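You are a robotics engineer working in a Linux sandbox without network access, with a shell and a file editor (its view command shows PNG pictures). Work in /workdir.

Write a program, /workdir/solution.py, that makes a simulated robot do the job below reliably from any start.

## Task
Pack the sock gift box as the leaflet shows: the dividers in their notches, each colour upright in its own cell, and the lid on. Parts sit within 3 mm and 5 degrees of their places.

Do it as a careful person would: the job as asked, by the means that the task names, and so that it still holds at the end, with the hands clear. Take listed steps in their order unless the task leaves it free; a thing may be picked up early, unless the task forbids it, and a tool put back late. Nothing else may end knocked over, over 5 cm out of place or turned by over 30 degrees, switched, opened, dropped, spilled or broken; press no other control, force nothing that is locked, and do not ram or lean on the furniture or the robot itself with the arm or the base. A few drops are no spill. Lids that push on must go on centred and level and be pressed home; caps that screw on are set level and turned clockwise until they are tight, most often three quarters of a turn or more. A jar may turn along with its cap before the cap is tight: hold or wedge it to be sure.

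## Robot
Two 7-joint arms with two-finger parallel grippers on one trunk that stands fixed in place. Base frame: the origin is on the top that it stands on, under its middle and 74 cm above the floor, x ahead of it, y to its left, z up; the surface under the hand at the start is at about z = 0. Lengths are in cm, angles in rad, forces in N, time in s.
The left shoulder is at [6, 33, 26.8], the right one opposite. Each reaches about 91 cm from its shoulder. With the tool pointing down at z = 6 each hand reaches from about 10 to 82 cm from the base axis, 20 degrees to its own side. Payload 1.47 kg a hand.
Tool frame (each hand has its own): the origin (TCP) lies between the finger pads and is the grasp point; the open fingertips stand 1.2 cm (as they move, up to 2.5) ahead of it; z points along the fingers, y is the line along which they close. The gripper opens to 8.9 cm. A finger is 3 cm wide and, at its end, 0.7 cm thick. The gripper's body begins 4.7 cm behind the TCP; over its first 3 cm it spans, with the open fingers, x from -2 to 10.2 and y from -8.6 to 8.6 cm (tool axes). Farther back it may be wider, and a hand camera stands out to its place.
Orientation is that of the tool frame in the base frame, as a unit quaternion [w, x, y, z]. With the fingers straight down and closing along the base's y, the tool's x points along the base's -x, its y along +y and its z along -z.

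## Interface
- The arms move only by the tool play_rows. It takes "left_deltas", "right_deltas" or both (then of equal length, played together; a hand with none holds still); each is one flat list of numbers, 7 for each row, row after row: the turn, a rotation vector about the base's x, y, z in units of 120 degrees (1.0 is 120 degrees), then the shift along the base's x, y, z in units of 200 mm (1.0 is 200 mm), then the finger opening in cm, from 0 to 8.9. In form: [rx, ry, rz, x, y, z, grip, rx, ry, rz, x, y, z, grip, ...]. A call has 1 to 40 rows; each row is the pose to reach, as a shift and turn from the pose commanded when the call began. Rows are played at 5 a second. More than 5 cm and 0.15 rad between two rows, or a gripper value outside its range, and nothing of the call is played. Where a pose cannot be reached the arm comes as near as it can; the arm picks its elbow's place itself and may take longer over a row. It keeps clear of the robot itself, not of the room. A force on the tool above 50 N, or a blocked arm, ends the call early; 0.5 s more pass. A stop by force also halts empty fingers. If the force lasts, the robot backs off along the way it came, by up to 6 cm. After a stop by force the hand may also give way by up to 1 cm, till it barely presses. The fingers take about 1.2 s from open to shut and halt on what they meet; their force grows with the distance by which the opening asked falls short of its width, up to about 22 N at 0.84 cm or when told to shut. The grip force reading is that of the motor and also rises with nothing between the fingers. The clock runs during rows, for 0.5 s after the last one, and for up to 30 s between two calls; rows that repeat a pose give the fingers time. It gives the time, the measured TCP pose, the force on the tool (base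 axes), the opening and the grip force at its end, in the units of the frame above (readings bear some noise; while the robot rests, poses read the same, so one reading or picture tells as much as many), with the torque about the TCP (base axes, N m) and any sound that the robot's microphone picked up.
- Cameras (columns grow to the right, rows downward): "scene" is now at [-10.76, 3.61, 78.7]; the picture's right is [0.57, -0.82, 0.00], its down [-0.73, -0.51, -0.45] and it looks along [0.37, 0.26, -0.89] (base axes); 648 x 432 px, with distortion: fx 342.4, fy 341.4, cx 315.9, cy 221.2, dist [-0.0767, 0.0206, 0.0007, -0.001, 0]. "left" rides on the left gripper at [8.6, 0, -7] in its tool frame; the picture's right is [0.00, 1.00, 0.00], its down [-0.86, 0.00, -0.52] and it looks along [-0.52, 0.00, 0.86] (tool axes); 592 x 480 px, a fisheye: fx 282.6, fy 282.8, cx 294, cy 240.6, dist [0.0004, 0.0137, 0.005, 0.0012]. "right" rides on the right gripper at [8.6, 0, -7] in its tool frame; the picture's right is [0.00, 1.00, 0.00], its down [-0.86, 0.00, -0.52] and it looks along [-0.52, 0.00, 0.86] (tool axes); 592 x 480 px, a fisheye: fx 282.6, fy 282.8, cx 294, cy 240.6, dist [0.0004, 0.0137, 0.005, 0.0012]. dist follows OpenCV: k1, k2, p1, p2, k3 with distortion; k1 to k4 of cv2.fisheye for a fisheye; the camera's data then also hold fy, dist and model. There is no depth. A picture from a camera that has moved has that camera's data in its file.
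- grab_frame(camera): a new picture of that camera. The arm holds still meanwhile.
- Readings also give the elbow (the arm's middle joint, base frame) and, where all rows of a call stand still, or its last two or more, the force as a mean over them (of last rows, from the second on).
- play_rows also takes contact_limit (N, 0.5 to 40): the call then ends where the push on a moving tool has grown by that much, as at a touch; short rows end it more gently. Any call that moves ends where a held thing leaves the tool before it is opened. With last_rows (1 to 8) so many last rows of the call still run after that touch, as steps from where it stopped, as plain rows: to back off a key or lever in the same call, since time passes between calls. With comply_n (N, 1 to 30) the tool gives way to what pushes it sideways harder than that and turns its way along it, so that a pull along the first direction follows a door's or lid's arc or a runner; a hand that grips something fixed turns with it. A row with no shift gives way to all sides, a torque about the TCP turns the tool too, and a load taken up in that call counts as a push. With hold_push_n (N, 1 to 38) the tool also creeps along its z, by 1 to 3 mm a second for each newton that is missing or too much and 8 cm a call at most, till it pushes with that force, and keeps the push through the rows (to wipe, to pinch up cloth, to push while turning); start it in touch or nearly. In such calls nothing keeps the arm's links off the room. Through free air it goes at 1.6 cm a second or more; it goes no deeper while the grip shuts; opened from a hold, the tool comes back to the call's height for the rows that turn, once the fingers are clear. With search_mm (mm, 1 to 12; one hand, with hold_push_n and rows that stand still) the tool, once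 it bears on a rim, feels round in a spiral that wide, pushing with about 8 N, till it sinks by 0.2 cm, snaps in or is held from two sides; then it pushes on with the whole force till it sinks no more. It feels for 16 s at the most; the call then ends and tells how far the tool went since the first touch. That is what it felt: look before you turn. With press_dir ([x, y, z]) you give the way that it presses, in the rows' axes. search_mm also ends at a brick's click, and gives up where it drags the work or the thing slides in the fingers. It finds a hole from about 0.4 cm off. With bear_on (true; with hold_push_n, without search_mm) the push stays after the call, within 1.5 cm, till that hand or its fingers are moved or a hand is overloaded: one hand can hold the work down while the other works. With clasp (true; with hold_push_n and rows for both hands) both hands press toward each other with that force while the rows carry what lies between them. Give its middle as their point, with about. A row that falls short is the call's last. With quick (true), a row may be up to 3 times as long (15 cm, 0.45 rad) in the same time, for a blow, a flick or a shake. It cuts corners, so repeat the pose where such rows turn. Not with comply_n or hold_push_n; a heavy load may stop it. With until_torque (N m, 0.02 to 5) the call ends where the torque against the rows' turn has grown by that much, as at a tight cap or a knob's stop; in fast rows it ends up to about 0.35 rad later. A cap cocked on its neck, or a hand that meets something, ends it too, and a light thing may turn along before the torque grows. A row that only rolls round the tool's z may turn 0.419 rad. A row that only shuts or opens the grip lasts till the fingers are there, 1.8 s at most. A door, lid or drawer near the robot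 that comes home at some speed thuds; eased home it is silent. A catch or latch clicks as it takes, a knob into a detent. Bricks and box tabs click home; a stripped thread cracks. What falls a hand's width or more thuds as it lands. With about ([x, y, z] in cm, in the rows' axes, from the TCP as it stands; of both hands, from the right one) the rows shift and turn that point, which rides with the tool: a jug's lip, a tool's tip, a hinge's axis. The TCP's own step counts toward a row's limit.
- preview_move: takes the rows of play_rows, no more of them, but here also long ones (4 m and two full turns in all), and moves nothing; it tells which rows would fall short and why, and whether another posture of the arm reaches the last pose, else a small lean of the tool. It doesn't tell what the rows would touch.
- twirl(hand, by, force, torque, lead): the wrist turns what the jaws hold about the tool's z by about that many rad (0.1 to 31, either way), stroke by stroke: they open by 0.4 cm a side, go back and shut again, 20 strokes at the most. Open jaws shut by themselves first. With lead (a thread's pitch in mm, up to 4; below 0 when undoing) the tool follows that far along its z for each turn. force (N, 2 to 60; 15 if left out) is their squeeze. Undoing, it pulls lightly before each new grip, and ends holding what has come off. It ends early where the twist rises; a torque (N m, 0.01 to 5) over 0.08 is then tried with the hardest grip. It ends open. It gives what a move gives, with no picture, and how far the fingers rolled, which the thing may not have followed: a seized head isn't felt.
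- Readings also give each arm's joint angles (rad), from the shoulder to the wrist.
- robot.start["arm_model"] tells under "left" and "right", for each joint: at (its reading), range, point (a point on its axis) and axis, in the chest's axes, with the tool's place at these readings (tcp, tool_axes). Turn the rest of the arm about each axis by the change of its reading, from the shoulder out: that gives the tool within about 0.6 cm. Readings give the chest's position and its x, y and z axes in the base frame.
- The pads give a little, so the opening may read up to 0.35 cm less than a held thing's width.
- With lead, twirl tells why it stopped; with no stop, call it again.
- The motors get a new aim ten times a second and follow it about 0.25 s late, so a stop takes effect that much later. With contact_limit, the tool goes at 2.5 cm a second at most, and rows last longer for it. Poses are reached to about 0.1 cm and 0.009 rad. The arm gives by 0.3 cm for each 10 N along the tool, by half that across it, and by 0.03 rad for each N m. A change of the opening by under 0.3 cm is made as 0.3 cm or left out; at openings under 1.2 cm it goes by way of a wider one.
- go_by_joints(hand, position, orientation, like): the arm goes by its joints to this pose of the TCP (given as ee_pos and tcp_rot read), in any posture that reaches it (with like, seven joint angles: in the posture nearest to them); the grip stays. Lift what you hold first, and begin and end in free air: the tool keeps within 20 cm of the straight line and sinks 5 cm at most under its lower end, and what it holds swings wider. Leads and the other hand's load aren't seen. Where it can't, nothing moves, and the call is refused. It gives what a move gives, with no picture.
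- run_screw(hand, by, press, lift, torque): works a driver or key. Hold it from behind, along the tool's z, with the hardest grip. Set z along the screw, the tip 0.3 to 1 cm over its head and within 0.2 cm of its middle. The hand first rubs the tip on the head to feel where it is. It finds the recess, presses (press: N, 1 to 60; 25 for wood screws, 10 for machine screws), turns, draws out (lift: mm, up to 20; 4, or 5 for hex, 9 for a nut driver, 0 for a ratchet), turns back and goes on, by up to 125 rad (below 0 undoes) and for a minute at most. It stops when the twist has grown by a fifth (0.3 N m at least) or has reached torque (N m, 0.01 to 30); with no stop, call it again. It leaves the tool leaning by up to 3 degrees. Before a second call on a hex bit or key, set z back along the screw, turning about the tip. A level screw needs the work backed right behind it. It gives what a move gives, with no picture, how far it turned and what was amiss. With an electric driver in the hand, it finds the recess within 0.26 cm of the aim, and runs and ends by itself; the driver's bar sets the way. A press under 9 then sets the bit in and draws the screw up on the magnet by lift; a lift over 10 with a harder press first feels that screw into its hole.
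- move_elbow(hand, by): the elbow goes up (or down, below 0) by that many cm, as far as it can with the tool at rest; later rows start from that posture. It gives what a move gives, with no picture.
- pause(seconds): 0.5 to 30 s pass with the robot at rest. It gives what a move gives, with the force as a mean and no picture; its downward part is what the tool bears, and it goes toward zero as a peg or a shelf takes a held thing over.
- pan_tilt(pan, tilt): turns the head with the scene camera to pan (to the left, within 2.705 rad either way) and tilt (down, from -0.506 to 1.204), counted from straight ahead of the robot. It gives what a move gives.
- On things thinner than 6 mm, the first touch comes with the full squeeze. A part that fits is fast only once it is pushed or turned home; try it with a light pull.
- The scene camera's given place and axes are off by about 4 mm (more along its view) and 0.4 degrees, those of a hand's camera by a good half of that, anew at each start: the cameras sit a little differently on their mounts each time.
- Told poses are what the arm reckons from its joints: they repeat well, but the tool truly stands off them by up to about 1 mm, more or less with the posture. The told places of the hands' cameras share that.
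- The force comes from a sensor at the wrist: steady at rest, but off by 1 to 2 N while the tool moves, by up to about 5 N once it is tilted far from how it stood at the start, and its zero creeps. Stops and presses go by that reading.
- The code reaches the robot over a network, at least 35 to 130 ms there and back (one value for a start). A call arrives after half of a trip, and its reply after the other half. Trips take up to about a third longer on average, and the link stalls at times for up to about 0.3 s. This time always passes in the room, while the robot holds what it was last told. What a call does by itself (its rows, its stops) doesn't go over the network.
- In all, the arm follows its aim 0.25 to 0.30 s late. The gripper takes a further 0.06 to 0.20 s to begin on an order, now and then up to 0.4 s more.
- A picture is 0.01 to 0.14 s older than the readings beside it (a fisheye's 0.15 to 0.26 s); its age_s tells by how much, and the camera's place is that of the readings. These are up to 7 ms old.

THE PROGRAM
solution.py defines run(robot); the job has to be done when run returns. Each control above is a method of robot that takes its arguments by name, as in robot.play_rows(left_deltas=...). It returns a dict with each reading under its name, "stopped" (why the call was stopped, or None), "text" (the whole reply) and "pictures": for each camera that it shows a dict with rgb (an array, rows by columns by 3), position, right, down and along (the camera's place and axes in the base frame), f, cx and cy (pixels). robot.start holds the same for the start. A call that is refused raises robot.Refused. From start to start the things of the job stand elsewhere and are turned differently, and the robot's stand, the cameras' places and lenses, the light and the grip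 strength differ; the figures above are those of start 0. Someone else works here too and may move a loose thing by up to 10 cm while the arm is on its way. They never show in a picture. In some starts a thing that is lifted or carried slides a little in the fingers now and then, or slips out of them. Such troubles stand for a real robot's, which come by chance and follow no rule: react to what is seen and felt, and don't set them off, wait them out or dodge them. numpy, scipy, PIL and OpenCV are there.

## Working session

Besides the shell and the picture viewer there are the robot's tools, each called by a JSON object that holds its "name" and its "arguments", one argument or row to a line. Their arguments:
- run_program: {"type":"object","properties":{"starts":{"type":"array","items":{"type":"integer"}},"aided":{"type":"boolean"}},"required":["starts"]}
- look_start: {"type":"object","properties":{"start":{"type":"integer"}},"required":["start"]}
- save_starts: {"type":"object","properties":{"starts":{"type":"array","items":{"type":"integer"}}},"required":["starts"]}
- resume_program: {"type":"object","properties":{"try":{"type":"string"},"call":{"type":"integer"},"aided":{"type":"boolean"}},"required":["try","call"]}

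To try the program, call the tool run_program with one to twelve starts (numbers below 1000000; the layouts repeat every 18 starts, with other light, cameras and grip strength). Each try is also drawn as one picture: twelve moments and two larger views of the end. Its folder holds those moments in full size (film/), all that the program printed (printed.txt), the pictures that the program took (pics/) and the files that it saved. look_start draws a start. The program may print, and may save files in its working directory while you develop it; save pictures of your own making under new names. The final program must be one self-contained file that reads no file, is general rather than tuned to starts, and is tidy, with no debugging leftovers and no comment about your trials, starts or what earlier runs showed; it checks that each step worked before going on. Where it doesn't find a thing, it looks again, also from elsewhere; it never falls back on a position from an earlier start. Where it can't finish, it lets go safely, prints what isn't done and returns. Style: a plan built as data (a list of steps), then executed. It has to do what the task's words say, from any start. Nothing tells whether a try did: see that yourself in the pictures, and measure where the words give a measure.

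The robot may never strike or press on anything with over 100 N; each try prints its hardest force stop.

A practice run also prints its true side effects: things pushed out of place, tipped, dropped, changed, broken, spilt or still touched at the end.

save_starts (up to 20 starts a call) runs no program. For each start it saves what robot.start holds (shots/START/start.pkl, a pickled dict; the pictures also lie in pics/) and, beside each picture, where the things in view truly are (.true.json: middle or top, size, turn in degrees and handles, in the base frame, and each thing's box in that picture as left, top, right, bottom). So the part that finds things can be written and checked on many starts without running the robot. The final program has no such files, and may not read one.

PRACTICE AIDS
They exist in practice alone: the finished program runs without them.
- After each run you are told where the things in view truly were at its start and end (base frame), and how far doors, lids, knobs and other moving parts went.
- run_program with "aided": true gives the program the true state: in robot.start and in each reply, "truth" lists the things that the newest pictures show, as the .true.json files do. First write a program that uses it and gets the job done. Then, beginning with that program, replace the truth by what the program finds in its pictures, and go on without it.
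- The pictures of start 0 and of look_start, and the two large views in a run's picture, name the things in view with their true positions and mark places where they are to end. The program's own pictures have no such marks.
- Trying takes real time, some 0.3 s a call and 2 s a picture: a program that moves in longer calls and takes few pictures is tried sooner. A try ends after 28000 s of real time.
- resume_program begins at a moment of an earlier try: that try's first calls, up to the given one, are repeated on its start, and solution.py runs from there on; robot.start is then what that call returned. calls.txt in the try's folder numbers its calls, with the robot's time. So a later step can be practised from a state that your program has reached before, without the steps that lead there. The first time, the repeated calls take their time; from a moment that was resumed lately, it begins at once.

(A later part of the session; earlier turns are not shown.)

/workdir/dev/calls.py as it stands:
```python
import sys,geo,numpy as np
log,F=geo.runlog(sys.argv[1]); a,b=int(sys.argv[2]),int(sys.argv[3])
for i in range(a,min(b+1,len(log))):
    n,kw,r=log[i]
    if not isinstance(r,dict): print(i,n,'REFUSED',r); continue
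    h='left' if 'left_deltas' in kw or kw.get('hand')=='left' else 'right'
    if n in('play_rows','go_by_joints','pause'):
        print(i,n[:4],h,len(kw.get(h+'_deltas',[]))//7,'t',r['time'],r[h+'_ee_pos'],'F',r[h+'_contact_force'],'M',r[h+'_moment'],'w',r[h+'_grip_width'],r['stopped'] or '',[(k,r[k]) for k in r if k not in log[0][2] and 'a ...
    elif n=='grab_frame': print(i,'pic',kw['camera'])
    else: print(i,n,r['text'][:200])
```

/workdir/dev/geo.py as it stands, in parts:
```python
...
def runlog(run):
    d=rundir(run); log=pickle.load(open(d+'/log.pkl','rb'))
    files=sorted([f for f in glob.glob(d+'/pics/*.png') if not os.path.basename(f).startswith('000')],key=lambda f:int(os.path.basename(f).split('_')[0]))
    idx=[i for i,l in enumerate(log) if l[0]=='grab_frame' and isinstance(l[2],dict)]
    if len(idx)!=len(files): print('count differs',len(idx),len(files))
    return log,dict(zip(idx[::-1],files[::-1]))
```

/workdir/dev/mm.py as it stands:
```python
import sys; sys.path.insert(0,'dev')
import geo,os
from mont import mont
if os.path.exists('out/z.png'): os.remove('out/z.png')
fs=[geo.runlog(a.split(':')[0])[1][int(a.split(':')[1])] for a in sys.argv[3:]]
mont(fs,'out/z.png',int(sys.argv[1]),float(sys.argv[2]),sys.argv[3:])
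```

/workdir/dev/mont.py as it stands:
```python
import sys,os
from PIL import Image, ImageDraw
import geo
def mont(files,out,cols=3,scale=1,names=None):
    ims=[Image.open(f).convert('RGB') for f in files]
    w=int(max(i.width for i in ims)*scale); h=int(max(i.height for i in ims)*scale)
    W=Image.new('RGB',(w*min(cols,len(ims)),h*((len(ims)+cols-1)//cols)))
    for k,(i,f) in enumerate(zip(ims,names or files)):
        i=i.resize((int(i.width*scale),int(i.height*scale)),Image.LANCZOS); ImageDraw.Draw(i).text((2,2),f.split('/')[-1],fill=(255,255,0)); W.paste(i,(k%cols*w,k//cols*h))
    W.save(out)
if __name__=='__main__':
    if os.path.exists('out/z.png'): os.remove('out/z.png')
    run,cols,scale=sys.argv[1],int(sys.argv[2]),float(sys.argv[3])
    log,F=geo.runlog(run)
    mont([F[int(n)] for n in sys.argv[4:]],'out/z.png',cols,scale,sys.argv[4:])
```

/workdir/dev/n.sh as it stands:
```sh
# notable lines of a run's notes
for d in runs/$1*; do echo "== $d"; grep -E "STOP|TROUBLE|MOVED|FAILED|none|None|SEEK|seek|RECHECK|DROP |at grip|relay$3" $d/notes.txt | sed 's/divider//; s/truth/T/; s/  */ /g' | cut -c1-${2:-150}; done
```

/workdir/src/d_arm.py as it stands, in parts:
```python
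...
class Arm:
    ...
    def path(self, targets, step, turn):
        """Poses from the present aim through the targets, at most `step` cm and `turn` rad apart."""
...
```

{"name": "run_program", "arguments": {
  "starts": [20,38,39,40,41,42,43,44,45,46,47,48],
  "aided": true
}}

```text
start 20: the program ran to its end; ended at 751 s after 369 calls; force stops 0; side effects: none; picture: runs/024_start20/film.png
truly, at the start (base frame, cm): sock box middle [22.9, 26.6, 2.2], turned -79.0 degrees; long divider middle [37.7, 56.5, 3.1], turned -90.0 degrees; short divider middle [27.5, 56.5, 3.1], turned -90.0 degrees; short divider middle [30.9, 56.5, 3.1], turned -90.0 degrees; short divider middle [34.3, 56.5, 3.1], turned -90.0 degrees; red sock roll middle [39.7, -10.8, 3.1], turned -105.0 degrees; orange sock roll middle [25.5, -13.0, 3.1], turned -80.0 degrees; yellow sock roll middle [40.3, -2.3, 3.1], turned 14.0 degrees; green sock roll middle [16.9, 8.9, 3.1], turned 74.0 degrees; white sock roll middle [30.4, 7.5, 3.1], turned 98.0 degrees; blue sock roll middle [38.8, 6.5, 3.1], turned 161.0 degrees; pink sock roll middle [11.8, -1.3, 3.1], turned -153.0 degrees; purple sock roll middle [23.6, -4.4, 3.1], turned -151.0 degrees; sock box lid middle [42.3, 26.2, 3.2], turned -93.0 degrees; leaflet middle [62.4, 25.0, 13.3], turned -90.0 degrees; slotted block middle [32.6, 56.5, 1.2], turned -90.0 degrees
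truly, at the end (base frame, cm): sock box middle [22.9, 26.6, 2.2], turned -79.0 degrees; long divider middle [29.2, 30.8, 1.9], turned -79.0 degrees; short divider middle [27.5, 56.5, 3.1], turned -90.0 degrees; short divider middle [30.9, 56.5, 3.1], turned -90.0 degrees; short divider middle [34.3, 56.5, 3.1], turned -90.0 degrees; red sock roll middle [39.7, -10.8, 3.1], turned -105.0 degrees; orange sock roll middle [25.5, -13.0, 3.1], turned -80.0 degrees; yellow sock roll middle [40.3, -2.3, 3.1], turned 14.0 degrees; green sock roll middle [16.9, 8.9, 3.1], turned 74.0 degrees; white sock roll middle [30.4, 7.5, 3.1], turned 98.0 degrees; blue sock roll middle [38.8, 6.5, 3.1], turned 161.0 degrees; pink sock roll middle [11.8, -1.3, 3.1], turned -153.0 degrees; purple sock roll middle [23.6, -4.4, 3.1], turned -151.0 degrees; sock box lid middle [42.3, 26.2, 3.2], turned -93.0 degrees; slotted block middle [32.6, 56.5, 1.2], turned -90.0 degrees; taped stock carton middle [58.0, -26.0, 6.5], turned -88.0 degrees
FAILED
cpu 104

start 38: the program ran to its end; ended at 782 s after 385 calls; force stops 0; side effects: none; picture: runs/024_start38/film.png
truly, at the start (base frame, cm): sock box middle [22.9, 26.6, 2.2], turned -79.0 degrees; long divider middle [37.7, 56.5, 3.1], turned -90.0 degrees; short divider middle [27.5, 56.5, 3.1], turned -90.0 degrees; short divider middle [30.9, 56.5, 3.1], turned -90.0 degrees; short divider middle [34.3, 56.5, 3.1], turned -90.0 degrees; red sock roll middle [39.7, -10.8, 3.1], turned -105.0 degrees; orange sock roll middle [25.5, -13.0, 3.1], turned -80.0 degrees; yellow sock roll middle [40.3, -2.3, 3.1], turned 14.0 degrees; green sock roll middle [16.9, 8.9, 3.1], turned 74.0 degrees; white sock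 roll middle [30.4, 7.5, 3.1], turned 98.0 degrees; blue sock roll middle [38.8, 6.5, 3.1], turned 161.0 degrees; pink sock roll middle [11.8, -1.3, 3.1], turned -153.0 degrees; purple sock roll middle [23.6, -4.4, 3.1], turned -151.0 degrees; sock box lid middle [42.3, 26.2, 3.2], turned -93.0 degrees; slotted block middle [32.6, 56.5, 1.2], turned -90.0 degrees; leaflet middle [62.4, 25.0, 13.3], turned -90.0 degrees
truly, at the end (base frame, cm): sock box middle [23.7, 27.4, 2.2], turned -79.0 degrees; long divider middle [23.7, 27.4, 2.3], turned -79.0 degrees; short divider middle [22.6, 33.2, 2.3], turned -169.0 degrees; short divider middle [23.8, 27.4, 2.3], turned -169.0 degrees; short divider middle [24.7, 21.7, 2.3], turned 11.0 degrees; red sock roll middle [24.9, 36.5, 3.5], turned 26.0 degrees; orange sock roll middle [26.0, 30.8, 3.5], turned -55.0 degrees; yellow sock roll middle [27.0, 25.1, 3.5], turned 41.0 degrees; green sock roll middle [28.3, 19.5, 3.5], turned 70.0 degrees; white sock roll middle [19.2, 35.5, 3.5], turned 124.0 degrees; blue sock roll middle [20.2, 29.7, 3.5], turned -173.0 degrees; pink sock roll middle [21.4, 24.1, 3.5], turned -172.0 degrees; purple sock roll middle [22.5, 18.4, 3.5], turned -141.0 degrees; sock box lid middle [23.7, 27.5, 6.2], turned -79.0 degrees; slotted block middle [32.4, 56.5, 1.2], turned -90.0 degrees; taped stock carton middle [58.0, -26.0, 6.5], turned -88.0 degrees
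cpu 29

start 39: the program ran to its end; ended at 731 s after 370 calls; force stops 0; side effects: none; picture: runs/024_start39/film.png
truly, at the start (base frame, cm): sock box middle [23.2, 15.5, 2.2], turned -95.0 degrees; long divider middle [35.4, 44.6, 3.1], turned -92.0 degrees; short divider middle [25.2, 44.9, 3.1], turned -92.0 degrees; short divider middle [28.6, 44.8, 3.1], turned -92.0 degrees; short divider middle [32.0, 44.7, 3.1], turned -92.0 degrees; red sock roll middle [37.0, -20.8, 3.1], turned -75.0 degrees; orange sock roll middle [9.0, -8.1, 3.1], turned -51.0 degrees; yellow sock roll middle [40.1, -12.4, 3.1], turned 22.0 degrees; green sock roll middle [21.1, -2.5, 3.1], turned 43.0 degrees; white sock roll middle [29.9, -1.4, 3.1], turned 96.0 degrees; blue sock roll middle [42.1, -1.3, 3.1], turned 170.0 degrees; pink sock roll middle [21.4, -12.9, 3.1], turned 169.0 degrees; purple sock roll middle [30.0, -12.8, 3.1], turned -115.0 degrees; sock box lid middle [40.4, 17.7, 3.2], turned -91.0 degrees; slotted block middle [30.3, 44.7, 1.2], turned -92.0 degrees; leaflet middle [60.6, 12.4, 13.3], turned -90.0 degrees
truly, at the end (base frame, cm): sock box middle [22.4, 16.2, 2.2], turned -94.0 degrees; long divider middle [22.4, 16.2, 2.3], turned -94.0 degrees; short divider middle [22.8, 22.0, 2.3], turned 176.0 degrees; short divider middle [22.0, 10.5, 2.3], turned 176.0 degrees; short divider middle [22.4, 16.2, 2.3], turned 176.0 degrees; red sock roll middle [26.0, 24.7, 3.5], turned -34.0 degrees; orange sock roll middle [25.5, 18.9, 3.5], turned -71.0 degrees; yellow sock roll middle [25.2, 13.2, 3.5], turned 63.0 degrees; green sock roll middle [24.7, 7.3, 3.5], turned 39.0 degrees; white sock roll middle [20.1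, 25.2, 3.5], turned 122.0 degrees; blue sock roll middle [19.7, 19.3, 3.5], turned 61.0 degrees; pink sock roll middle [19.3, 13.5, 3.5], turned -166.0 degrees; purple sock roll middle [18.9, 7.8, 3.5], turned -89.0 degrees; sock box lid middle [22.3, 16.2, 6.2], turned -94.0 degrees; taped stock carton middle [58.0, -36.0, 6.5], turned -88.0 degrees; slotted block middle [30.4, 44.7, 1.2], turned -91.0 degrees
cpu 30

start 40: the program ran to its end; ended at 710 s after 338 calls; force stops 0; side effects: none; picture: runs/024_start40/film.png
truly, at the start (base frame, cm): sock box middle [25.5, 20.0, 2.2], turned -90.0 degrees; long divider middle [23.4, 45.3, 3.1], turned -72.0 degrees; short divider middle [13.7, 42.2, 3.1], turned -72.0 degrees; short divider middle [17.0, 43.2, 3.1], turned -72.0 degrees; short divider middle [20.2, 44.3, 3.1], turned -72.0 degrees; red sock roll middle [30.4, -15.7, 3.1], turned -75.0 degrees; orange sock roll middle [21.1, -14.2, 3.1], turned -61.0 degrees; yellow sock roll middle [45.9, -3.4, 3.1], turned -8.0 degrees; green sock roll middle [11.8, 1.7, 3.1], turned 17.0 degrees; white sock roll middle [26.4, 2.1, 3.1], turned 125.0 degrees; blue sock roll middle [44.6, 8.3, 3.1], turned 142.0 degrees; pink sock roll middle [21.8, -5.9, 3.1], turned -171.0 degrees; purple sock roll middle [35.1, -8.0, 3.1], turned -114.0 degrees; sock box lid middle [42.2, 27.2, 3.2], turned -97.0 degrees; leaflet middle [62.6, 16.7, 13.3], turned -90.0 degrees; slotted block middle [18.6, 43.7, 1.2], turned -72.0 degrees
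truly, at the end (base frame, cm): sock box middle [24.5, 19.7, 2.2], turned -90.0 degrees; long divider middle [24.6, 19.7, 2.3], turned -90.0 degrees; short divider middle [24.6, 25.5, 2.3], turned 180.0 degrees; short divider middle [24.6, 19.7, 2.3], turned -180.0 degrees; short divider middle [24.6, 13.9, 2.3], turned -180.0 degrees; red sock roll middle [27.4, 28.4, 3.5], turned -45.0 degrees; orange sock roll middle [27.4, 22.6, 3.5], turned -46.0 degrees; yellow sock roll middle [27.4, 16.8, 3.5], turned -84.0 degrees; green sock roll middle [27.4, 11.0, 3.5], turned -58.0 degrees; white sock roll middle [21.6, 28.4, 3.5], turned 140.0 degrees; blue sock roll middle [21.6, 22.7, 3.5], turned 157.0 degrees; pink sock roll middle [21.6, 16.9, 3.5], turned -156.0 degrees; purple sock roll middle [21.7, 11.0, 3.5], turned -84.0 degrees; sock box lid middle [24.6, 19.7, 6.2], turned -90.0 degrees; slotted block middle [18.5, 43.7, 1.2], turned -72.0 degrees; taped stock carton middle [58.0, -31.0, 6.5], turned -88.0 degrees
cpu 29

start 41: the program ran to its end; ended at 745 s after 393 calls; force stops 0; side effects: none; picture: runs/024_start41/film.png
truly, at the start (base frame, cm): sock box middle [26.6, 31.3, 2.2], turned -91.0 degrees; long divider middle [38.3, 61.4, 3.1], turned -87.0 degrees; short divider middle [28.1, 60.9, 3.1], turned -87.0 degrees; short divider middle [31.5, 61.0, 3.1], turned -87.0 degrees; short divider middle [34.9, 61.2, 3.1], turned -87.0 degrees; red sock roll middle [34.5, -4.4, 3.1], turned -105.0 degrees; orange sock roll middle [24.3, -4.9, 3.1], turned -23.0 degrees; yellow sock roll middle [47.5, 3.9, 3.1], turned -15.0 degrees; green sock roll middle [10.6, 15.4, 3.1], turned 30.0 degrees; white sock roll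 middle [26.8, 11.7, 3.1], turned 98.0 degrees; blue sock roll middle [40.7, 13.7, 3.1], turned 123.0 degrees; pink sock roll middle [15.9, 3.2, 3.1], turned 155.0 degrees; purple sock roll middle [37.0, 5.3, 3.1], turned -126.0 degrees; sock box lid middle [42.5, 32.0, 3.2], turned -90.0 degrees; slotted block middle [33.2, 61.1, 1.2], turned -87.0 degrees; leaflet middle [61.0, 29.9, 13.3], turned -90.0 degrees
truly, at the end (base frame, cm): sock box middle [25.7, 31.8, 2.2], turned -91.0 degrees; long divider middle [25.8, 31.8, 2.3], turned -91.0 degrees; short divider middle [25.9, 37.7, 2.3], turned 179.0 degrees; short divider middle [25.8, 31.8, 2.3], turned 179.0 degrees; short divider middle [25.6, 26.0, 2.3], turned -1.0 degrees; red sock roll middle [28.9, 40.4, 3.5], turned -1.0 degrees; orange sock roll middle [28.6, 34.7, 3.5], turned -10.0 degrees; yellow sock roll middle [28.6, 28.9, 3.5], turned 15.0 degrees; green sock roll middle [28.6, 23.1, 3.5], turned 29.0 degrees; white sock roll middle [23.1, 40.5, 3.5], turned 172.0 degrees; blue sock roll middle [23.0, 34.8, 3.5], turned 137.0 degrees; pink sock roll middle [22.8, 29.0, 3.5], turned 139.0 degrees; purple sock roll middle [22.7, 23.2, 3.5], turned -112.0 degrees; sock box lid middle [25.8, 31.8, 6.2], turned -91.0 degrees; slotted block middle [33.3, 61.1, 1.2], turned -87.0 degrees; taped stock carton middle [58.0, -21.0, 6.5], turned -88.0 degrees
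cpu 32

start 42: the program ran to its end; ended at 718 s after 355 calls; force stops 0; side effects: none; picture: runs/024_start42/film.png
truly, at the start (base frame, cm): sock box middle [24.2, 20.1, 2.2], turned -80.0 degrees; long divider middle [22.9, 46.3, 3.1], turned -126.0 degrees; short divider middle [14.7, 52.3, 3.1], turned -126.0 degrees; short divider middle [17.4, 50.3, 3.1], turned -126.0 degrees; short divider middle [20.2, 48.3, 3.1], turned -126.0 degrees; red sock roll middle [35.9, -16.5, 3.1], turned -72.0 degrees; orange sock roll middle [27.2, -14.8, 3.1], turned -59.0 degrees; yellow sock roll middle [47.8, -1.6, 3.1], turned 7.0 degrees; green sock roll middle [10.2, 2.8, 3.1], turned 73.0 degrees; white sock roll middle [29.5, 2.6, 3.1], turned 95.0 degrees; blue sock roll middle [43.7, 7.8, 3.1], turned 165.0 degrees; pink sock roll middle [11.9, -8.0, 3.1], turned 155.0 degrees; purple sock roll middle [30.0, -5.6, 3.1], turned -105.0 degrees; sock box lid middle [42.3, 25.3, 3.2], turned -90.0 degrees; leaflet middle [61.9, 18.4, 13.3], turned -91.0 degrees; slotted block middle [18.8, 49.3, 1.2], turned -126.0 degrees
truly, at the end (base frame, cm): sock box middle [24.2, 20.5, 2.2], turned -80.0 degrees; long divider middle [24.2, 20.5, 2.3], turned 100.0 degrees; short divider middle [23.2, 26.1, 2.3], turned -170.0 degrees; short divider middle [24.2, 20.4, 2.3], turned -170.0 degrees; short divider middle [25.2, 14.7, 2.3], turned -170.0 degrees; red sock roll middle [25.6, 29.5, 3.5], turned -62.0 degrees; orange sock roll middle [26.6, 23.7, 3.5], turned -39.0 degrees; yellow sock roll middle [27.5, 18.0, 3.5], turned -59.0 degrees; green sock roll middle [28.5, 12.4, 3.5], turned 7.0 degrees; white sock roll middle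 [19.8, 28.5, 3.5], turned 120.0 degrees; blue sock roll middle [20.9, 22.7, 3.5], turned -170.0 degrees; pink sock roll middle [21.8, 17.1, 3.5], turned 150.0 degrees; purple sock roll middle [22.7, 11.4, 3.5], turned -81.0 degrees; sock box lid middle [24.2, 20.4, 6.2], turned -80.0 degrees; slotted block middle [18.8, 49.3, 1.2], turned -126.0 degrees; taped stock carton middle [58.0, -31.0, 6.5], turned -88.0 degrees
cpu 29

start 43: the program ran to its end; ended at 764 s after 360 calls; force stops 0; side effects: none; picture: runs/024_start43/film.png
truly, at the start (base frame, cm): sock box middle [25.0, 21.0, 2.2], turned -97.0 degrees; long divider middle [22.1, 49.5, 3.1], turned -53.0 degrees; short divider middle [14.0, 43.3, 3.1], turned -53.0 degrees; short divider middle [16.7, 45.3, 3.1], turned -53.0 degrees; short divider middle [19.4, 47.4, 3.1], turned -53.0 degrees; red sock roll middle [33.0, -14.2, 3.1], turned -95.0 degrees; orange sock roll middle [21.9, -14.0, 3.1], turned -79.0 degrees; yellow sock roll middle [45.8, -7.0, 3.1], turned 2.0 degrees; green sock roll middle [21.1, 2.8, 3.1], turned 58.0 degrees; white sock roll middle [29.5, 2.0, 3.1], turned 93.0 degrees; blue sock roll middle [42.7, 1.7, 3.1], turned 121.0 degrees; pink sock roll middle [14.0, -6.6, 3.1], turned -143.0 degrees; purple sock roll middle [30.0, -6.5, 3.1], turned -121.0 degrees; sock box lid middle [41.9, 20.9, 3.2], turned -93.0 degrees; leaflet middle [61.3, 20.3, 13.3], turned -90.0 degrees; slotted block middle [18.0, 46.4, 1.2], turned -53.0 degrees
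truly, at the end (base frame, cm): sock box middle [24.1, 20.6, 2.2], turned -97.0 degrees; long divider middle [24.1, 20.6, 2.3], turned -97.0 degrees; short divider middle [23.4, 14.9, 2.3], turned 173.0 degrees; short divider middle [24.1, 20.7, 2.3], turned 173.0 degrees; short divider middle [24.8, 26.4, 2.3], turned 173.0 degrees; red sock roll middle [27.9, 29.0, 3.5], turned -57.0 degrees; orange sock roll middle [27.4, 23.2, 3.5], turned -50.0 degrees; yellow sock roll middle [26.6, 17.4, 3.5], turned 25.0 degrees; green sock roll middle [25.9, 11.7, 3.5], turned 51.0 degrees; white sock roll middle [22.2, 29.7, 3.5], turned 116.0 degrees; blue sock roll middle [21.6, 24.0, 3.5], turned 114.0 degrees; pink sock roll middle [20.9, 18.1, 3.5], turned -151.0 degrees; purple sock roll middle [20.2, 12.4, 3.5], turned -98.0 degrees; sock box lid middle [24.1, 20.6, 6.2], turned -97.0 degrees; slotted block middle [17.9, 46.3, 1.2], turned -53.0 degrees; taped stock carton middle [58.0, -31.0, 6.5], turned -88.0 degrees
cpu 34

start 44: the program ran to its end; ended at 759 s after 385 calls; force stops 0; side effects: none; picture: runs/024_start44/film.png
truly, at the start (base frame, cm): sock box middle [25.1, 23.9, 2.2], turned -90.0 degrees; long divider middle [24.5, 52.2, 3.1], turned -111.0 degrees; short divider middle [15.0, 55.8, 3.1], turned -111.0 degrees; short divider middle [18.2, 54.6, 3.1], turned -111.0 degrees; short divider middle [21.3, 53.4, 3.1], turned -111.0 degrees; red sock roll middle [36.5, -10.5, 3.1], turned -94.0 degrees; orange sock roll middle [17.3, -13.4, 3.1], turned -69.0 degrees; yellow sock roll middle [43.8, -1.3, 3.1], turned -4.0 degrees; green sock roll middle [11.9, 10.5, 3.1], turned 69.0 degrees; white sock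 roll middle [24.5, 6.5, 3.1], turned 94.0 degrees; blue sock roll middle [44.4, 12.5, 3.1], turned 119.0 degrees; pink sock roll middle [32.2, 6.7, 3.1], turned -173.0 degrees; purple sock roll middle [26.7, -4.9, 3.1], turned -97.0 degrees; sock box lid middle [40.9, 31.9, 3.2], turned -87.0 degrees; leaflet middle [60.6, 18.8, 13.3], turned -89.0 degrees; slotted block middle [19.8, 54.0, 1.2], turned -111.0 degrees
truly, at the end (base frame, cm): sock box middle [24.1, 23.6, 2.2], turned -89.0 degrees; long divider middle [24.1, 23.6, 2.3], turned 91.0 degrees; short divider middle [24.0, 29.4, 2.3], turned -179.0 degrees; short divider middle [24.1, 23.5, 2.3], turned -179.0 degrees; short divider middle [24.2, 17.8, 2.3], turned -179.0 degrees; red sock roll middle [26.9, 32.3, 3.5], turned -62.0 degrees; orange sock roll middle [26.9, 26.7, 3.5], turned -38.0 degrees; yellow sock roll middle [27.1, 20.7, 3.5], turned -48.0 degrees; green sock roll middle [27.2, 14.9, 3.5], turned 55.0 degrees; white sock roll middle [21.0, 32.3, 3.5], turned 95.0 degrees; blue sock roll middle [21.2, 26.5, 3.5], turned 166.0 degrees; pink sock roll middle [21.3, 20.7, 3.5], turned -157.0 degrees; purple sock roll middle [21.4, 14.9, 3.5], turned -92.0 degrees; sock box lid middle [24.1, 23.6, 6.2], turned -89.0 degrees; slotted block middle [19.7, 54.0, 1.2], turned -111.0 degrees; taped stock carton middle [58.0, -26.0, 6.5], turned -88.0 degrees
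cpu 31

start 45: the program ran to its end; ended at 764 s after 388 calls; force stops 0; side effects: none; picture: runs/024_start45/film.png
truly, at the start (base frame, cm): sock box middle [24.8, 21.5, 2.2], turned -92.0 degrees; long divider middle [33.2, 49.3, 3.1], turned -117.0 degrees; short divider middle [24.0, 53.9, 3.1], turned -117.0 degrees; short divider middle [27.1, 52.3, 3.1], turned -117.0 degrees; short divider middle [30.1, 50.8, 3.1], turned -117.0 degrees; red sock roll middle [30.3, -16.5, 3.1], turned -116.0 degrees; orange sock roll middle [19.0, -14.9, 3.1], turned -44.0 degrees; yellow sock roll middle [38.8, -6.8, 3.1], turned 6.0 degrees; green sock roll middle [21.8, 3.0, 3.1], turned 62.0 degrees; white sock roll middle [30.0, 1.5, 3.1], turned 98.0 degrees; blue sock roll middle [41.7, 1.5, 3.1], turned 149.0 degrees; pink sock roll middle [18.4, -6.0, 3.1], turned -131.0 degrees; purple sock roll middle [27.7, -7.8, 3.1], turned -108.0 degrees; sock box lid middle [41.8, 19.9, 3.2], turned -83.0 degrees; leaflet middle [62.6, 18.1, 13.3], turned -90.0 degrees; slotted block middle [28.6, 51.6, 1.2], turned -117.0 degrees
truly, at the end (base frame, cm): sock box middle [23.7, 21.3, 2.2], turned -92.0 degrees; long divider middle [23.8, 21.3, 2.3], turned -92.0 degrees; short divider middle [23.9, 27.1, 2.3], turned 178.0 degrees; short divider middle [23.8, 21.3, 2.3], turned 178.0 degrees; short divider middle [23.6, 15.5, 2.3], turned 178.0 degrees; red sock roll middle [26.9, 29.8, 3.5], turned -73.0 degrees; orange sock roll middle [26.8, 24.2, 3.5], turned 41.0 degrees; yellow sock roll middle [26.5, 18.3, 3.5], turned 35.0 degrees; green sock roll middle [26.3, 12.5, 3.5], turned 61.0 degrees; white sock roll middle [21.1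, 30.0, 3.5], turned 126.0 degrees; blue sock roll middle [20.9, 24.3, 3.5], turned 178.0 degrees; pink sock roll middle [20.7, 18.4, 3.5], turned -118.0 degrees; purple sock roll middle [20.6, 12.6, 3.5], turned -80.0 degrees; sock box lid middle [23.8, 21.3, 6.2], turned -92.0 degrees; slotted block middle [28.5, 51.6, 1.2], turned -117.0 degrees; taped stock carton middle [58.0, -31.0, 6.5], turned -88.0 degrees
cpu 35

start 46: the program ran to its end; ended at 739 s after 356 calls; force stops 0; side effects: none; picture: runs/024_start46/film.png
truly, at the start (base frame, cm): sock box middle [26.2, 20.3, 2.2], turned -98.0 degrees; long divider middle [37.6, 52.2, 3.1], turned -66.0 degrees; short divider middle [28.3, 48.0, 3.1], turned -66.0 degrees; short divider middle [31.4, 49.4, 3.1], turned -66.0 degrees; short divider middle [34.5, 50.8, 3.1], turned -66.0 degrees; red sock roll middle [33.5, -16.0, 3.1], turned -91.0 degrees; orange sock roll middle [12.4, -12.4, 3.1], turned -42.0 degrees; yellow sock roll middle [43.1, -8.2, 3.1], turned -1.0 degrees; green sock roll middle [10.4, 3.4, 3.1], turned 72.0 degrees; white sock roll middle [26.7, 1.9, 3.1], turned 95.0 degrees; blue sock roll middle [42.6, 2.6, 3.1], turned 173.0 degrees; pink sock roll middle [22.3, -5.3, 3.1], turned 167.0 degrees; purple sock roll middle [30.3, -6.9, 3.1], turned -138.0 degrees; sock box lid middle [42.6, 20.8, 3.2], turned -90.0 degrees; slotted block middle [32.9, 50.1, 1.2], turned -66.0 degrees; leaflet middle [61.3, 21.7, 13.3], turned -88.0 degrees
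truly, at the end (base frame, cm): sock box middle [25.4, 20.2, 2.2], turned -97.0 degrees; long divider middle [25.4, 20.2, 2.3], turned 83.0 degrees; short divider middle [26.1, 26.0, 2.3], turned 173.0 degrees; short divider middle [24.7, 14.4, 2.3], turned 173.0 degrees; short divider middle [25.4, 20.2, 2.3], turned 173.0 degrees; red sock roll middle [29.3, 28.5, 3.5], turned -53.0 degrees; orange sock roll middle [28.6, 22.7, 3.5], turned -34.0 degrees; yellow sock roll middle [28.0, 17.0, 3.5], turned 22.0 degrees; green sock roll middle [27.2, 11.2, 3.5], turned 109.0 degrees; white sock roll middle [23.6, 29.2, 3.5], turned 103.0 degrees; blue sock roll middle [22.8, 23.4, 3.5], turned 61.0 degrees; pink sock roll middle [22.2, 17.6, 3.5], turned 175.0 degrees; purple sock roll middle [21.5, 12.0, 3.5], turned -115.0 degrees; sock box lid middle [25.4, 20.2, 6.2], turned -97.0 degrees; taped stock carton middle [58.0, -31.0, 6.5], turned -88.0 degrees; slotted block middle [32.9, 50.1, 1.2], turned -66.0 degrees
cpu 29

start 47: the program ran to its end; ended at 731 s after 353 calls; force stops 0; side effects: none; picture: runs/024_start47/film.png
truly, at the start (base frame, cm): sock box middle [22.2, 21.9, 2.2], turned -80.0 degrees; long divider middle [25.8, 50.7, 3.1], turned -105.0 degrees; short divider middle [16.0, 53.4, 3.1], turned -105.0 degrees; short divider middle [19.2, 52.5, 3.1], turned -105.0 degrees; short divider middle [22.5, 51.6, 3.1], turned -105.0 degrees; red sock roll middle [33.5, -15.6, 3.1], turned -114.0 degrees; orange sock roll middle [9.8, -2.6, 3.1], turned -10.0 degrees; yellow sock roll middle [46.2, 4.7, 3.1], turned -15.0 degrees; green sock roll middle [21.8, 3.0, 3.1], turned 28.0 degrees; white sock roll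 middle [30.4, 4.1, 3.1], turned 94.0 degrees; blue sock roll middle [45.7, 12.9, 3.1], turned 131.0 degrees; pink sock roll middle [19.0, -5.1, 3.1], turned 177.0 degrees; purple sock roll middle [35.6, -3.6, 3.1], turned -138.0 degrees; sock box lid middle [40.1, 30.6, 3.2], turned -92.0 degrees; taped stock carton middle [58.0, -31.0, 6.5], turned -88.0 degrees; slotted block middle [20.9, 52.1, 1.2], turned -105.0 degrees
truly, at the end (base frame, cm): sock box middle [24.2, 20.7, 2.2], turned -81.0 degrees; long divider middle [24.2, 20.7, 2.3], turned 99.0 degrees; short divider middle [23.4, 26.5, 2.3], turned -170.0 degrees; short divider middle [24.2, 20.8, 2.3], turned -171.0 degrees; short divider middle [25.2, 15.0, 2.3], turned -171.0 degrees; red sock roll middle [25.6, 29.8, 3.5], turned -75.0 degrees; orange sock roll middle [26.6, 24.1, 3.5], turned -45.0 degrees; yellow sock roll middle [27.7, 18.3, 3.5], turned -50.0 degrees; green sock roll middle [28.5, 12.6, 3.5], turned 22.0 degrees; white sock roll middle [19.9, 28.9, 3.5], turned 119.0 degrees; blue sock roll middle [21.0, 23.2, 3.5], turned -174.0 degrees; pink sock roll middle [21.7, 17.5, 3.5], turned -174.0 degrees; purple sock roll middle [22.7, 11.7, 3.5], turned -114.0 degrees; sock box lid middle [24.2, 20.7, 6.2], turned -81.0 degrees; slotted block middle [21.1, 52.0, 1.2], turned -106.0 degrees; taped stock carton middle [58.0, -31.0, 6.5], turned -88.0 degrees
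cpu 30

start 48: the program ran to its end; ended at 1005 s after 540 calls; force stops 0; side effects: none; picture: runs/024_start48/film.png
truly, at the start (base frame, cm): sock box middle [24.5, 32.5, 2.2], turned -88.0 degrees; long divider middle [32.1, 60.3, 3.1], turned -77.0 degrees; short divider middle [22.2, 58.1, 3.1], turned -77.0 degrees; short divider middle [25.5, 58.8, 3.1], turned -77.0 degrees; short divider middle [28.8, 59.6, 3.1], turned -77.0 degrees; red sock roll middle [36.1, -6.6, 3.1], turned -122.0 degrees; orange sock roll middle [27.8, -6.3, 3.1], turned -74.0 degrees; yellow sock roll middle [46.1, 11.5, 3.1], turned 5.0 degrees; green sock roll middle [9.5, 20.8, 3.1], turned 82.0 degrees; white sock roll middle [24.7, 11.5, 3.1], turned 97.0 degrees; blue sock roll middle [37.7, 16.2, 3.1], turned 168.0 degrees; pink sock roll middle [16.0, 5.4, 3.1], turned -173.0 degrees; purple sock roll middle [37.6, 6.7, 3.1], turned -83.0 degrees; sock box lid middle [42.3, 34.0, 3.2], turned -90.0 degrees; leaflet middle [61.7, 32.3, 13.3], turned -92.0 degrees; taped stock carton middle [58.0, -21.0, 6.5], turned -88.0 degrees
truly, at the end (base frame, cm): sock box middle [23.5, 32.1, 2.2], turned -88.0 degrees; long divider middle [23.6, 32.2, 2.3], turned -88.0 degrees; short divider middle [23.4, 37.9, 2.3], turned -178.0 degrees; short divider middle [23.8, 26.3, 2.3], turned -178.0 degrees; short divider middle [23.5, 32.1, 2.3], turned -178.0 degrees; red sock roll middle [26.1, 41.0, 3.5], turned -30.0 degrees; orange sock roll middle [26.3, 35.2, 3.5], turned -60.0 degrees; yellow sock roll middle [26.5, 29.4, 3.5], turned 51.0 degrees; green sock roll middle [26.7, 23.5, 3.5], turned 99.0 degrees; white sock roll middle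 [20.3, 40.7, 3.5], turned 174.0 degrees; blue sock roll middle [20.5, 34.9, 3.5], turned -160.0 degrees; pink sock roll middle [20.7, 29.1, 3.5], turned 171.0 degrees; purple sock roll middle [21.0, 23.4, 3.5], turned -99.0 degrees; sock box lid middle [42.3, 34.0, 3.2], turned -90.0 degrees; slotted block middle [27.0, 59.2, 1.2], turned -77.0 degrees; taped stock carton middle [58.0, -21.0, 6.5], turned -88.0 degrees
FAILED
cpu 43
```

```bash
cd /workdir; sh dev/n.sh 024 170 "|SLIP|SLID"
```

```text
== runs/024_start20
42 SLIP long left [25.76 25.89 12.08]
42 TROUBLE the long slipped from the fingers
54 check None
66 seek 0.24 200
66 SEEK long [25.76 25.89 12.08] None T [([29.2, 30.8, 1.9], -79.0, 16)]
89 seek 0.34 153
89 SEEK long [28 30 0] None T [([29.2, 30.8, 1.9], -79.0, 16)]
105 seek 0.47 4499
105 SEEK long [28 52 0] (([52.59, 25.02, 5.1 ]), 127) T [([29.2, 30.8, 1.9], -79.0, 16)]
109 long left cost 16.6 relay
117 TROUBLE the grip on the long was 0.0 cm wide
125 SEEK long [54.11 25.05 6.24] None T []
147 seek 0.33 137
147 SEEK long [28 30 0] None T [([29.2, 30.8, 1.9], -79.0, 16)]
163 seek 0.46 4498
163 SEEK long [28 52 0] (([51.47, 33.71, 4.68]), 90) T [([29.2, 30.8, 1.9], -79.0, 16)]
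167 long left cost 42.0 relay
175 TROUBLE the grip on the long was 0.0 cm wide
183 SEEK long [49.67 33.1 4.68] None T [([29.2, 30.8, 1.9], -79.0, 16)]
205 seek 0.34 141
205 SEEK long [28 30 0] None T [([29.2, 30.8, 1.9], -79.0, 16)]
221 seek 0.42 4391
221 SEEK long [28 52 0] None T [([29.2, 30.8, 1.9], -79.0, 16)]
233 seek 0.29 376
233 SEEK long [28 5 0] None T []
243 seek 0.22 1732
243 SEEK long [ 28 -20 0] None T []
243 TROUBLE the long was not found
269 seek 0.31 171
269 SEEK long [28 30 0] None T [([29.2, 30.8, 1.9], -79.0, 16)]
285 seek 0.44 4431
285 SEEK long [28 52 0] (([49.36, 27.18, 8.09]), 90) T [([29.2, 30.8, 1.9], -79.0, 16)]
289 long left cost 33.3 relay
297 TROUBLE the grip on the long was 0.0 cm wide
305 SEEK long [51.15 27.83 8.09] None T [([29.2, 30.8, 1.9], -79.0, 16)]
327 seek 0.32 173
327 SEEK long [28 30 0] None T [([29.2, 30.8, 1.9], -79.0, 16)]
343 seek 0.46 4470
343 SEEK long [28 52 0] None T [([29.2, 30.8, 1.9], -79.0, 16)]
355 seek 0.30 445
355 SEEK long [28 5 0] None T []
365 seek 0.23 1748
365 SEEK long [ 28 -20 0] None T []
365 TROUBLE the long was not found
365 FAILED pack ['long ']
== runs/024_start38
206 TROUBLE the yellow is not where it was
221 SEEK yellow [39.25 -2.5 0. ] (([48.64, -4.59, 3.1 ]), 0) T [([48.7, -4.7, 3.1], 15.0, 0)]
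== runs/024_start39
50 STOPPED 2.13 (0, 0) 4
51 STOPPED 0.45 (0, 0) 7
54 SLID [0.03 0.02 0.25] -1.8 err [-0.01 0.09 0.24] tilt 0 vs 1.9
57 SLID [0.04 0.02 0.18] -2.5 err [-0.03 0.13 0.37] tilt 2 vs 0.8
64 STOPPED 0.49 (0.1, 0.1) 4
65 STOPPED 0.27 (0.1, 0.1) 7
342 RECHECK red
== runs/024_start40
== runs/024_start41
173 red right cost 0.0 relay
== runs/024_start42
183 SLID [-0.06 0. 0.56] 0.8 err [-0. -0.05 -0.05] tilt 1 vs 0.9
185 SLID [-0.02 -0. 0.53] 0.8 err [-0.05 -0.02 0.04] tilt 1 vs 0.2
== runs/024_start43
58 TROUBLE no arm reaches the short and its place
74 seek 0.44 200
74 SEEK short [13.87 43.27 1.2 ] None T [([13.9, 43.3, 3.1], -53.0, 0), ([16.6, 45.3, 3.1], -53.0, 0), ([19.3, 47.4, 3.1], -53.0, 0)]
150 SLID [0.14 0. 0.19] -2.8 err [-0.05 0.01 -0.01] tilt 3 vs 3.1
153 SLID [0.15 0. 0.2 ] -3.3 err [-0.08 -0.01 -0.06] tilt 0 vs 0.4
== runs/024_start44
314 at grip None
314 TROUBLE the purple is not between the fingers as expected
333 SEEK purple [26.75 -5. 0. ] (([20.47, -0.28, 3.1 ]), 0) T [([20.5, -0.3, 3.1], -93.0, 0)]
== runs/024_start45
175 TROUBLE the orange is not where it was
190 seek 0.48 1226
190 SEEK orange [ 19. -14.25 0. ] (([ 17.79, -21.27, 2.59]), 34) T [([19.1, -21.1, 3.1], -25.0, 0)]
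197 orange right cost 1.4 relay
211 MOVED (scene) orange [13. 2.] [15.75 3.25]
== runs/024_start46
131 SLID [ 0.19 0.08 -0.14] -2.3 err [0.03 0.17 0.04] tilt 2 vs 2.3
134 SLID [ 0.23 0.05 -0.11] -2.4 err [-0.02 0.09 0.05] tilt 0 vs 0.2
== runs/024_start47
56 BOX MOVED [24.77 20.92] [22.51 21.44]
136 SLID [ 0.07 -0.01 0.16] -3.2 err [ 0.04 -0.05 -0. ] tilt 4 vs 3.4
139 SLID [ 0.09 -0.01 0.18] -3.3 err [ 0.04 -0.05 0.05] tilt 0 vs 0.3
327 RECHECK red
== runs/024_start48
75 SLID [ 0.09 -0.02 0.04] -1.7 err [-0.02 -0.09 0.05] tilt 2 vs 1.7
104 SLID [0.13 0. 0.07] -2.2 err [ 0. -0.05 0.04] tilt 2 vs 2.1
107 SLID [ 0.13 -0.02 0.05] -2.1 err [ 0. -0.01 0.07] tilt 0 vs 0.3
168 red right cost 0.0 relay
347 STOPPED 0.41 (0, 0) 5
349 SLID [-0.02 0. 0.48] 0.1 err [-0.06 0.02 0.02] tilt 0 vs 0.1
370 SEEK pink [20.68 29.18 0.4 ] (([20.96, 29.15, 3.5 ]), 0) T [([21.0, 29.1, 3.5], 171.0, 0)]
378 pink left cost 5.2 relay
408 SLIP purple right [31.4 14.7 14.33]
408 TROUBLE the purple slipped from the fingers
425 SEEK purple [31.4 14.7 14.33] (([33.09, 8.51, 3.1 ]), 0) T [([33.1, 8.6, 3.1], -115.0, 0)]
438 SLID [-0.02 -0. 0.38] 0.1 err [-0.06 0.04 0.02] tilt 0 vs 0.1
452 TROUBLE no arm reaches the lid and its place
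465 SEEK lid [41.99 33.87 0. ] (([42.2 , 33.98, 3.19]), 0) T [([42.3, 34.0, 3.2], -90.0, 0)]
469 TROUBLE no arm reaches the lid and its place
482 SEEK lid [42.2 33.98 -0.01] (([42.21, 33.99, 3.18]), 0) T [([42.3, 34.0, 3.2], -90.0, 0)]
486 TROUBLE no arm reaches the lid and its place
499 SEEK lid [42.21 33.99 -0.02] (([42.21, 33.98, 3.19]), 0) T [([42.3, 34.0, 3.2], -90.0, 0)]
503 TROUBLE no arm reaches the lid and its place
516 SEEK lid [42.21 33.98 -0.01] (([42.21, 33.98, 3.19]), 0) T [([42.3, 34.0, 3.2], -90.0, 0)]
520 TROUBLE no arm reaches the lid and its place
533 SEEK lid [42.21 33.98 -0.01] (([42.18, 33.99, 3.2 ]), 0) T [([42.3, 34.0, 3.2], -90.0, 0)]
537 TROUBLE no arm reaches the lid and its place
537 FAILED pack ['lid']
```

```bash
cd /workdir && cat dev/lib.py; python dev/calls.py 24_48 446 453 j | cut -c1-260; python dev/calls.py 24_43 54 59 | cut -c1-260; python dev/calls.py 24_47 46 56 | cut -c1-170; grep DRAW runs/024_start4[78]/notes.txt; grep " lid " runs/024*/notes.txt | grep cost; python dev/mm.py 3 0.75 $(python - <<'E'
import sys; sys.path.insert(0,'dev')
import geo
print(*['24_20:%d'%k for k in sorted(geo.runlog('24_20')[1]) if 50<k<=66])
E
)
```

```text
import sys; sys.path.insert(0,'dev')
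import geo,os,time,collections
exec(open(os.environ.get('SOL','solution.py')).read())
np.set_printoptions(precision=3,suppress=True,linewidth=220)
class Run:
    def __init__(s,n):
        s.log,s.F=geo.runlog(n); s.eyes={c:Eye() for c in('left','right','scene')}; s.dir=geo.rundir(n)
        if os.path.exists(s.dir+'/eyes.pkl'):
            for c,(m,t) in geo.pickle.load(open(s.dir+'/eyes.pkl','rb')).items(): s.eyes[c].mount,s.eyes[c].table=m,t
        else:
            for c in s.eyes: View(geo.load(s.dir+f'/pics/000_{c}.png'),s.eyes[c])
    def reading(s,i):
        while not(isinstance(s.log[i][2],dict) and 'left_ee_pos' in s.log[i][2]): i-=1
        return s.log[i][2]
    def cam(s,i): return s.log[i][1]['camera']
    def tool(s,i,h=None):
        h=h or s.cam(i); r=s.reading(i); return pose(r[h+'_ee_pos'],Rotation.from_quat(r[h+'_tcp_rot'],scalar_first=True).as_rotvec())
    def view(s,i):
        c=s.cam(i); p=geo.load(s.F[i])
        return View(p,s.eyes[c],[] if c=='scene' else [place(s.tool(i),q) for q in finger_pieces(s.reading(i)[c+'_grip_width'])])
    def truth(s,i,name): return [t for t in s.log[i][2].get('truth',[]) if name==t['name'] or name+' sock roll'==t['name']]
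def fr(t,z=None): return flat(*t['centre'][:2],t['foot_top_z'][0] if z is None else z,np.radians(t['yaw']))
def draw(v,pts_cols,box=None,k=3,gamma=.8):
    x0,y0,x1,y1=box or (0,0,*v.rgb.shape[1::-1])
    im=cv2.resize((255*(v.lens['rgb'][y0:y1,x0:x1]/255.)**gamma).astype(np.uint8),None,fx=k,fy=k,interpolation=cv2.INTER_CUBIC)
    for P,c in pts_cols:
        if P.shape[-1]==3: P=v.project(P)
        for p in P.reshape(-1,2): cv2.circle(im,tuple(int(a) for a in np.round((p-[x0,y0]+.5)*k-.5)),1,c,-1)
    return im
446 preview_move every row is in reach
447 play left 17 t 877.9 [25.46, 32.32, 14.97] F [-0.3, -0.3, 0.2] M [0.06, -0.04, 0.01] w 0.0   [0.689, -0.365, -0.508, 2.602, 2.915, -0.878, 0.387]
448 pic left
449 play left 17 t 882.7 [11.18, 62.59, 22.0] F [-0.3, -0.5, 0.1] M [0.09, -0.05, 0.01] w 0.0   [0.227, -0.463, -1.281, 2.157, 2.656, -1.169, 0.138]
450 pic scene
451 preview_move every row is in reach
452 preview_move left hand would fall short: row 9, 10, 11, 12 (row 9: joint 5, 7 at its end (1 is at the shoulder); short by 0.9 cm and 1.03 rad; another posture of the arm reaches the last pose)
453 paus right 0 t 885.5 [36.95, -41.28, 27.97] F [0.0, 0.1, -0.1] M [-0.02, 0.01, -0.01] w 5.72   [-0.199, -0.545, -0.049, 2.393, -0.028, 1.292, 0.026]
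54 play left 7 t 123.0 [25.18, 22.61, 11.57] F [-0.2, -0.2, 0.3] M [0.02, -0.03, 0.0] w 1.99  
55 pic left
56 pic right
57 play left 28 t 129.7 [11.17, 62.5, 21.97] F [-0.2, 0.2, 0.1] M [-0.04, -0.02, 0.0] w 1.99  
58 play right 19 t 134.1 [36.89, -41.31, 27.96] F [0.3, 0.4, 0.0] M [-0.06, 0.05, 0.0] w 0.0  
59 paus right 0 t 136.5 [36.89, -41.31, 27.96] F [0.3, 0.3, -0.2] M [-0.04, 0.06, 0.0] w 0.0  
46 play left 18 t 111.3 [21.99, 23.35, 8.17] F [0.3, 0.2, 0.4] M [-0.03, 0.05, 0.01] w 0.28  
47 play left 5 t 112.9 [22.08, 22.84, 8.17] F [0.0, 0.2, 0.3] M [-0.04, 0.0, 0.0] w 0.28  
48 play left 10 t 115.6 [22.03, 23.37, 6.91] F [0.0, 0.1, 0.1] M [-0.01, 0.01, 0.01] w 0.28  
49 play left 3 t 116.8 [21.99, 23.44, 6.89] F [0.0, 0.1, 0.1] M [-0.01, 0.01, 0.01] w 0.28  
50 play left 18 t 120.5 [21.99, 23.51, 4.62] F [0.2, 0.6, 2.0] M [-0.21, -0.03, 0.03] w 0.28 stopped in row 15 (left hand): the force on the tool changed by as much as wa
51 play left 5 t 121.7 [22.0, 23.51, 4.62] F [-0.3, 1.0, 1.8] M [-0.35, -0.09, 0.04] w 0.28 stopped in row 3 (left hand): the force on the tool changed by as much as was 
52 play left 16 t 122.9 [22.16, 23.45, 4.62] F [0.4, 0.0, 0.3] M [-0.01, 0.02, -0.03] w 0.28 stopped in row 3 (left hand): the force on the tool changed by as much as was
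53 play left 3 t 124.7 [22.11, 23.46, 4.6] F [0.0, 0.2, 0.2] M [-0.03, 0.02, 0.0] w 0.6  
54 play left 3 t 126.3 [22.11, 23.46, 4.6] F [0.2, 0.1, 0.3] M [-0.02, 0.04, 0.0] w 2.0  
55 play left 7 t 128.3 [22.16, 23.43, 11.58] F [0.3, 0.1, 0.1] M [-0.01, 0.05, 0.0] w 2.0  
56 pic left
runs/024_start47/notes.txt:51   DRAW [ 2.5 -1. ]
runs/024_start47/notes.txt:81   DRAW [ 2.5 -0.5]
runs/024_start47/notes.txt:146   DRAW [0.5 0. ]
runs/024_start38/notes.txt:365 lid left cost 0.6 
runs/024_start39/notes.txt:350 lid left cost 0.0 
runs/024_start40/notes.txt:318 lid left cost 0.1 
runs/024_start41/notes.txt:373 lid left cost 0.2 
runs/024_start42/notes.txt:333 lid left cost 0.1 
runs/024_start43/notes.txt:340 lid left cost 0.0 
runs/024_start44/notes.txt:365 lid left cost 0.0 
runs/024_start45/notes.txt:368 lid left cost 0.0 
runs/024_start46/notes.txt:336 lid left cost 0.0 
runs/024_start47/notes.txt:333 lid left cost 0.1 
```

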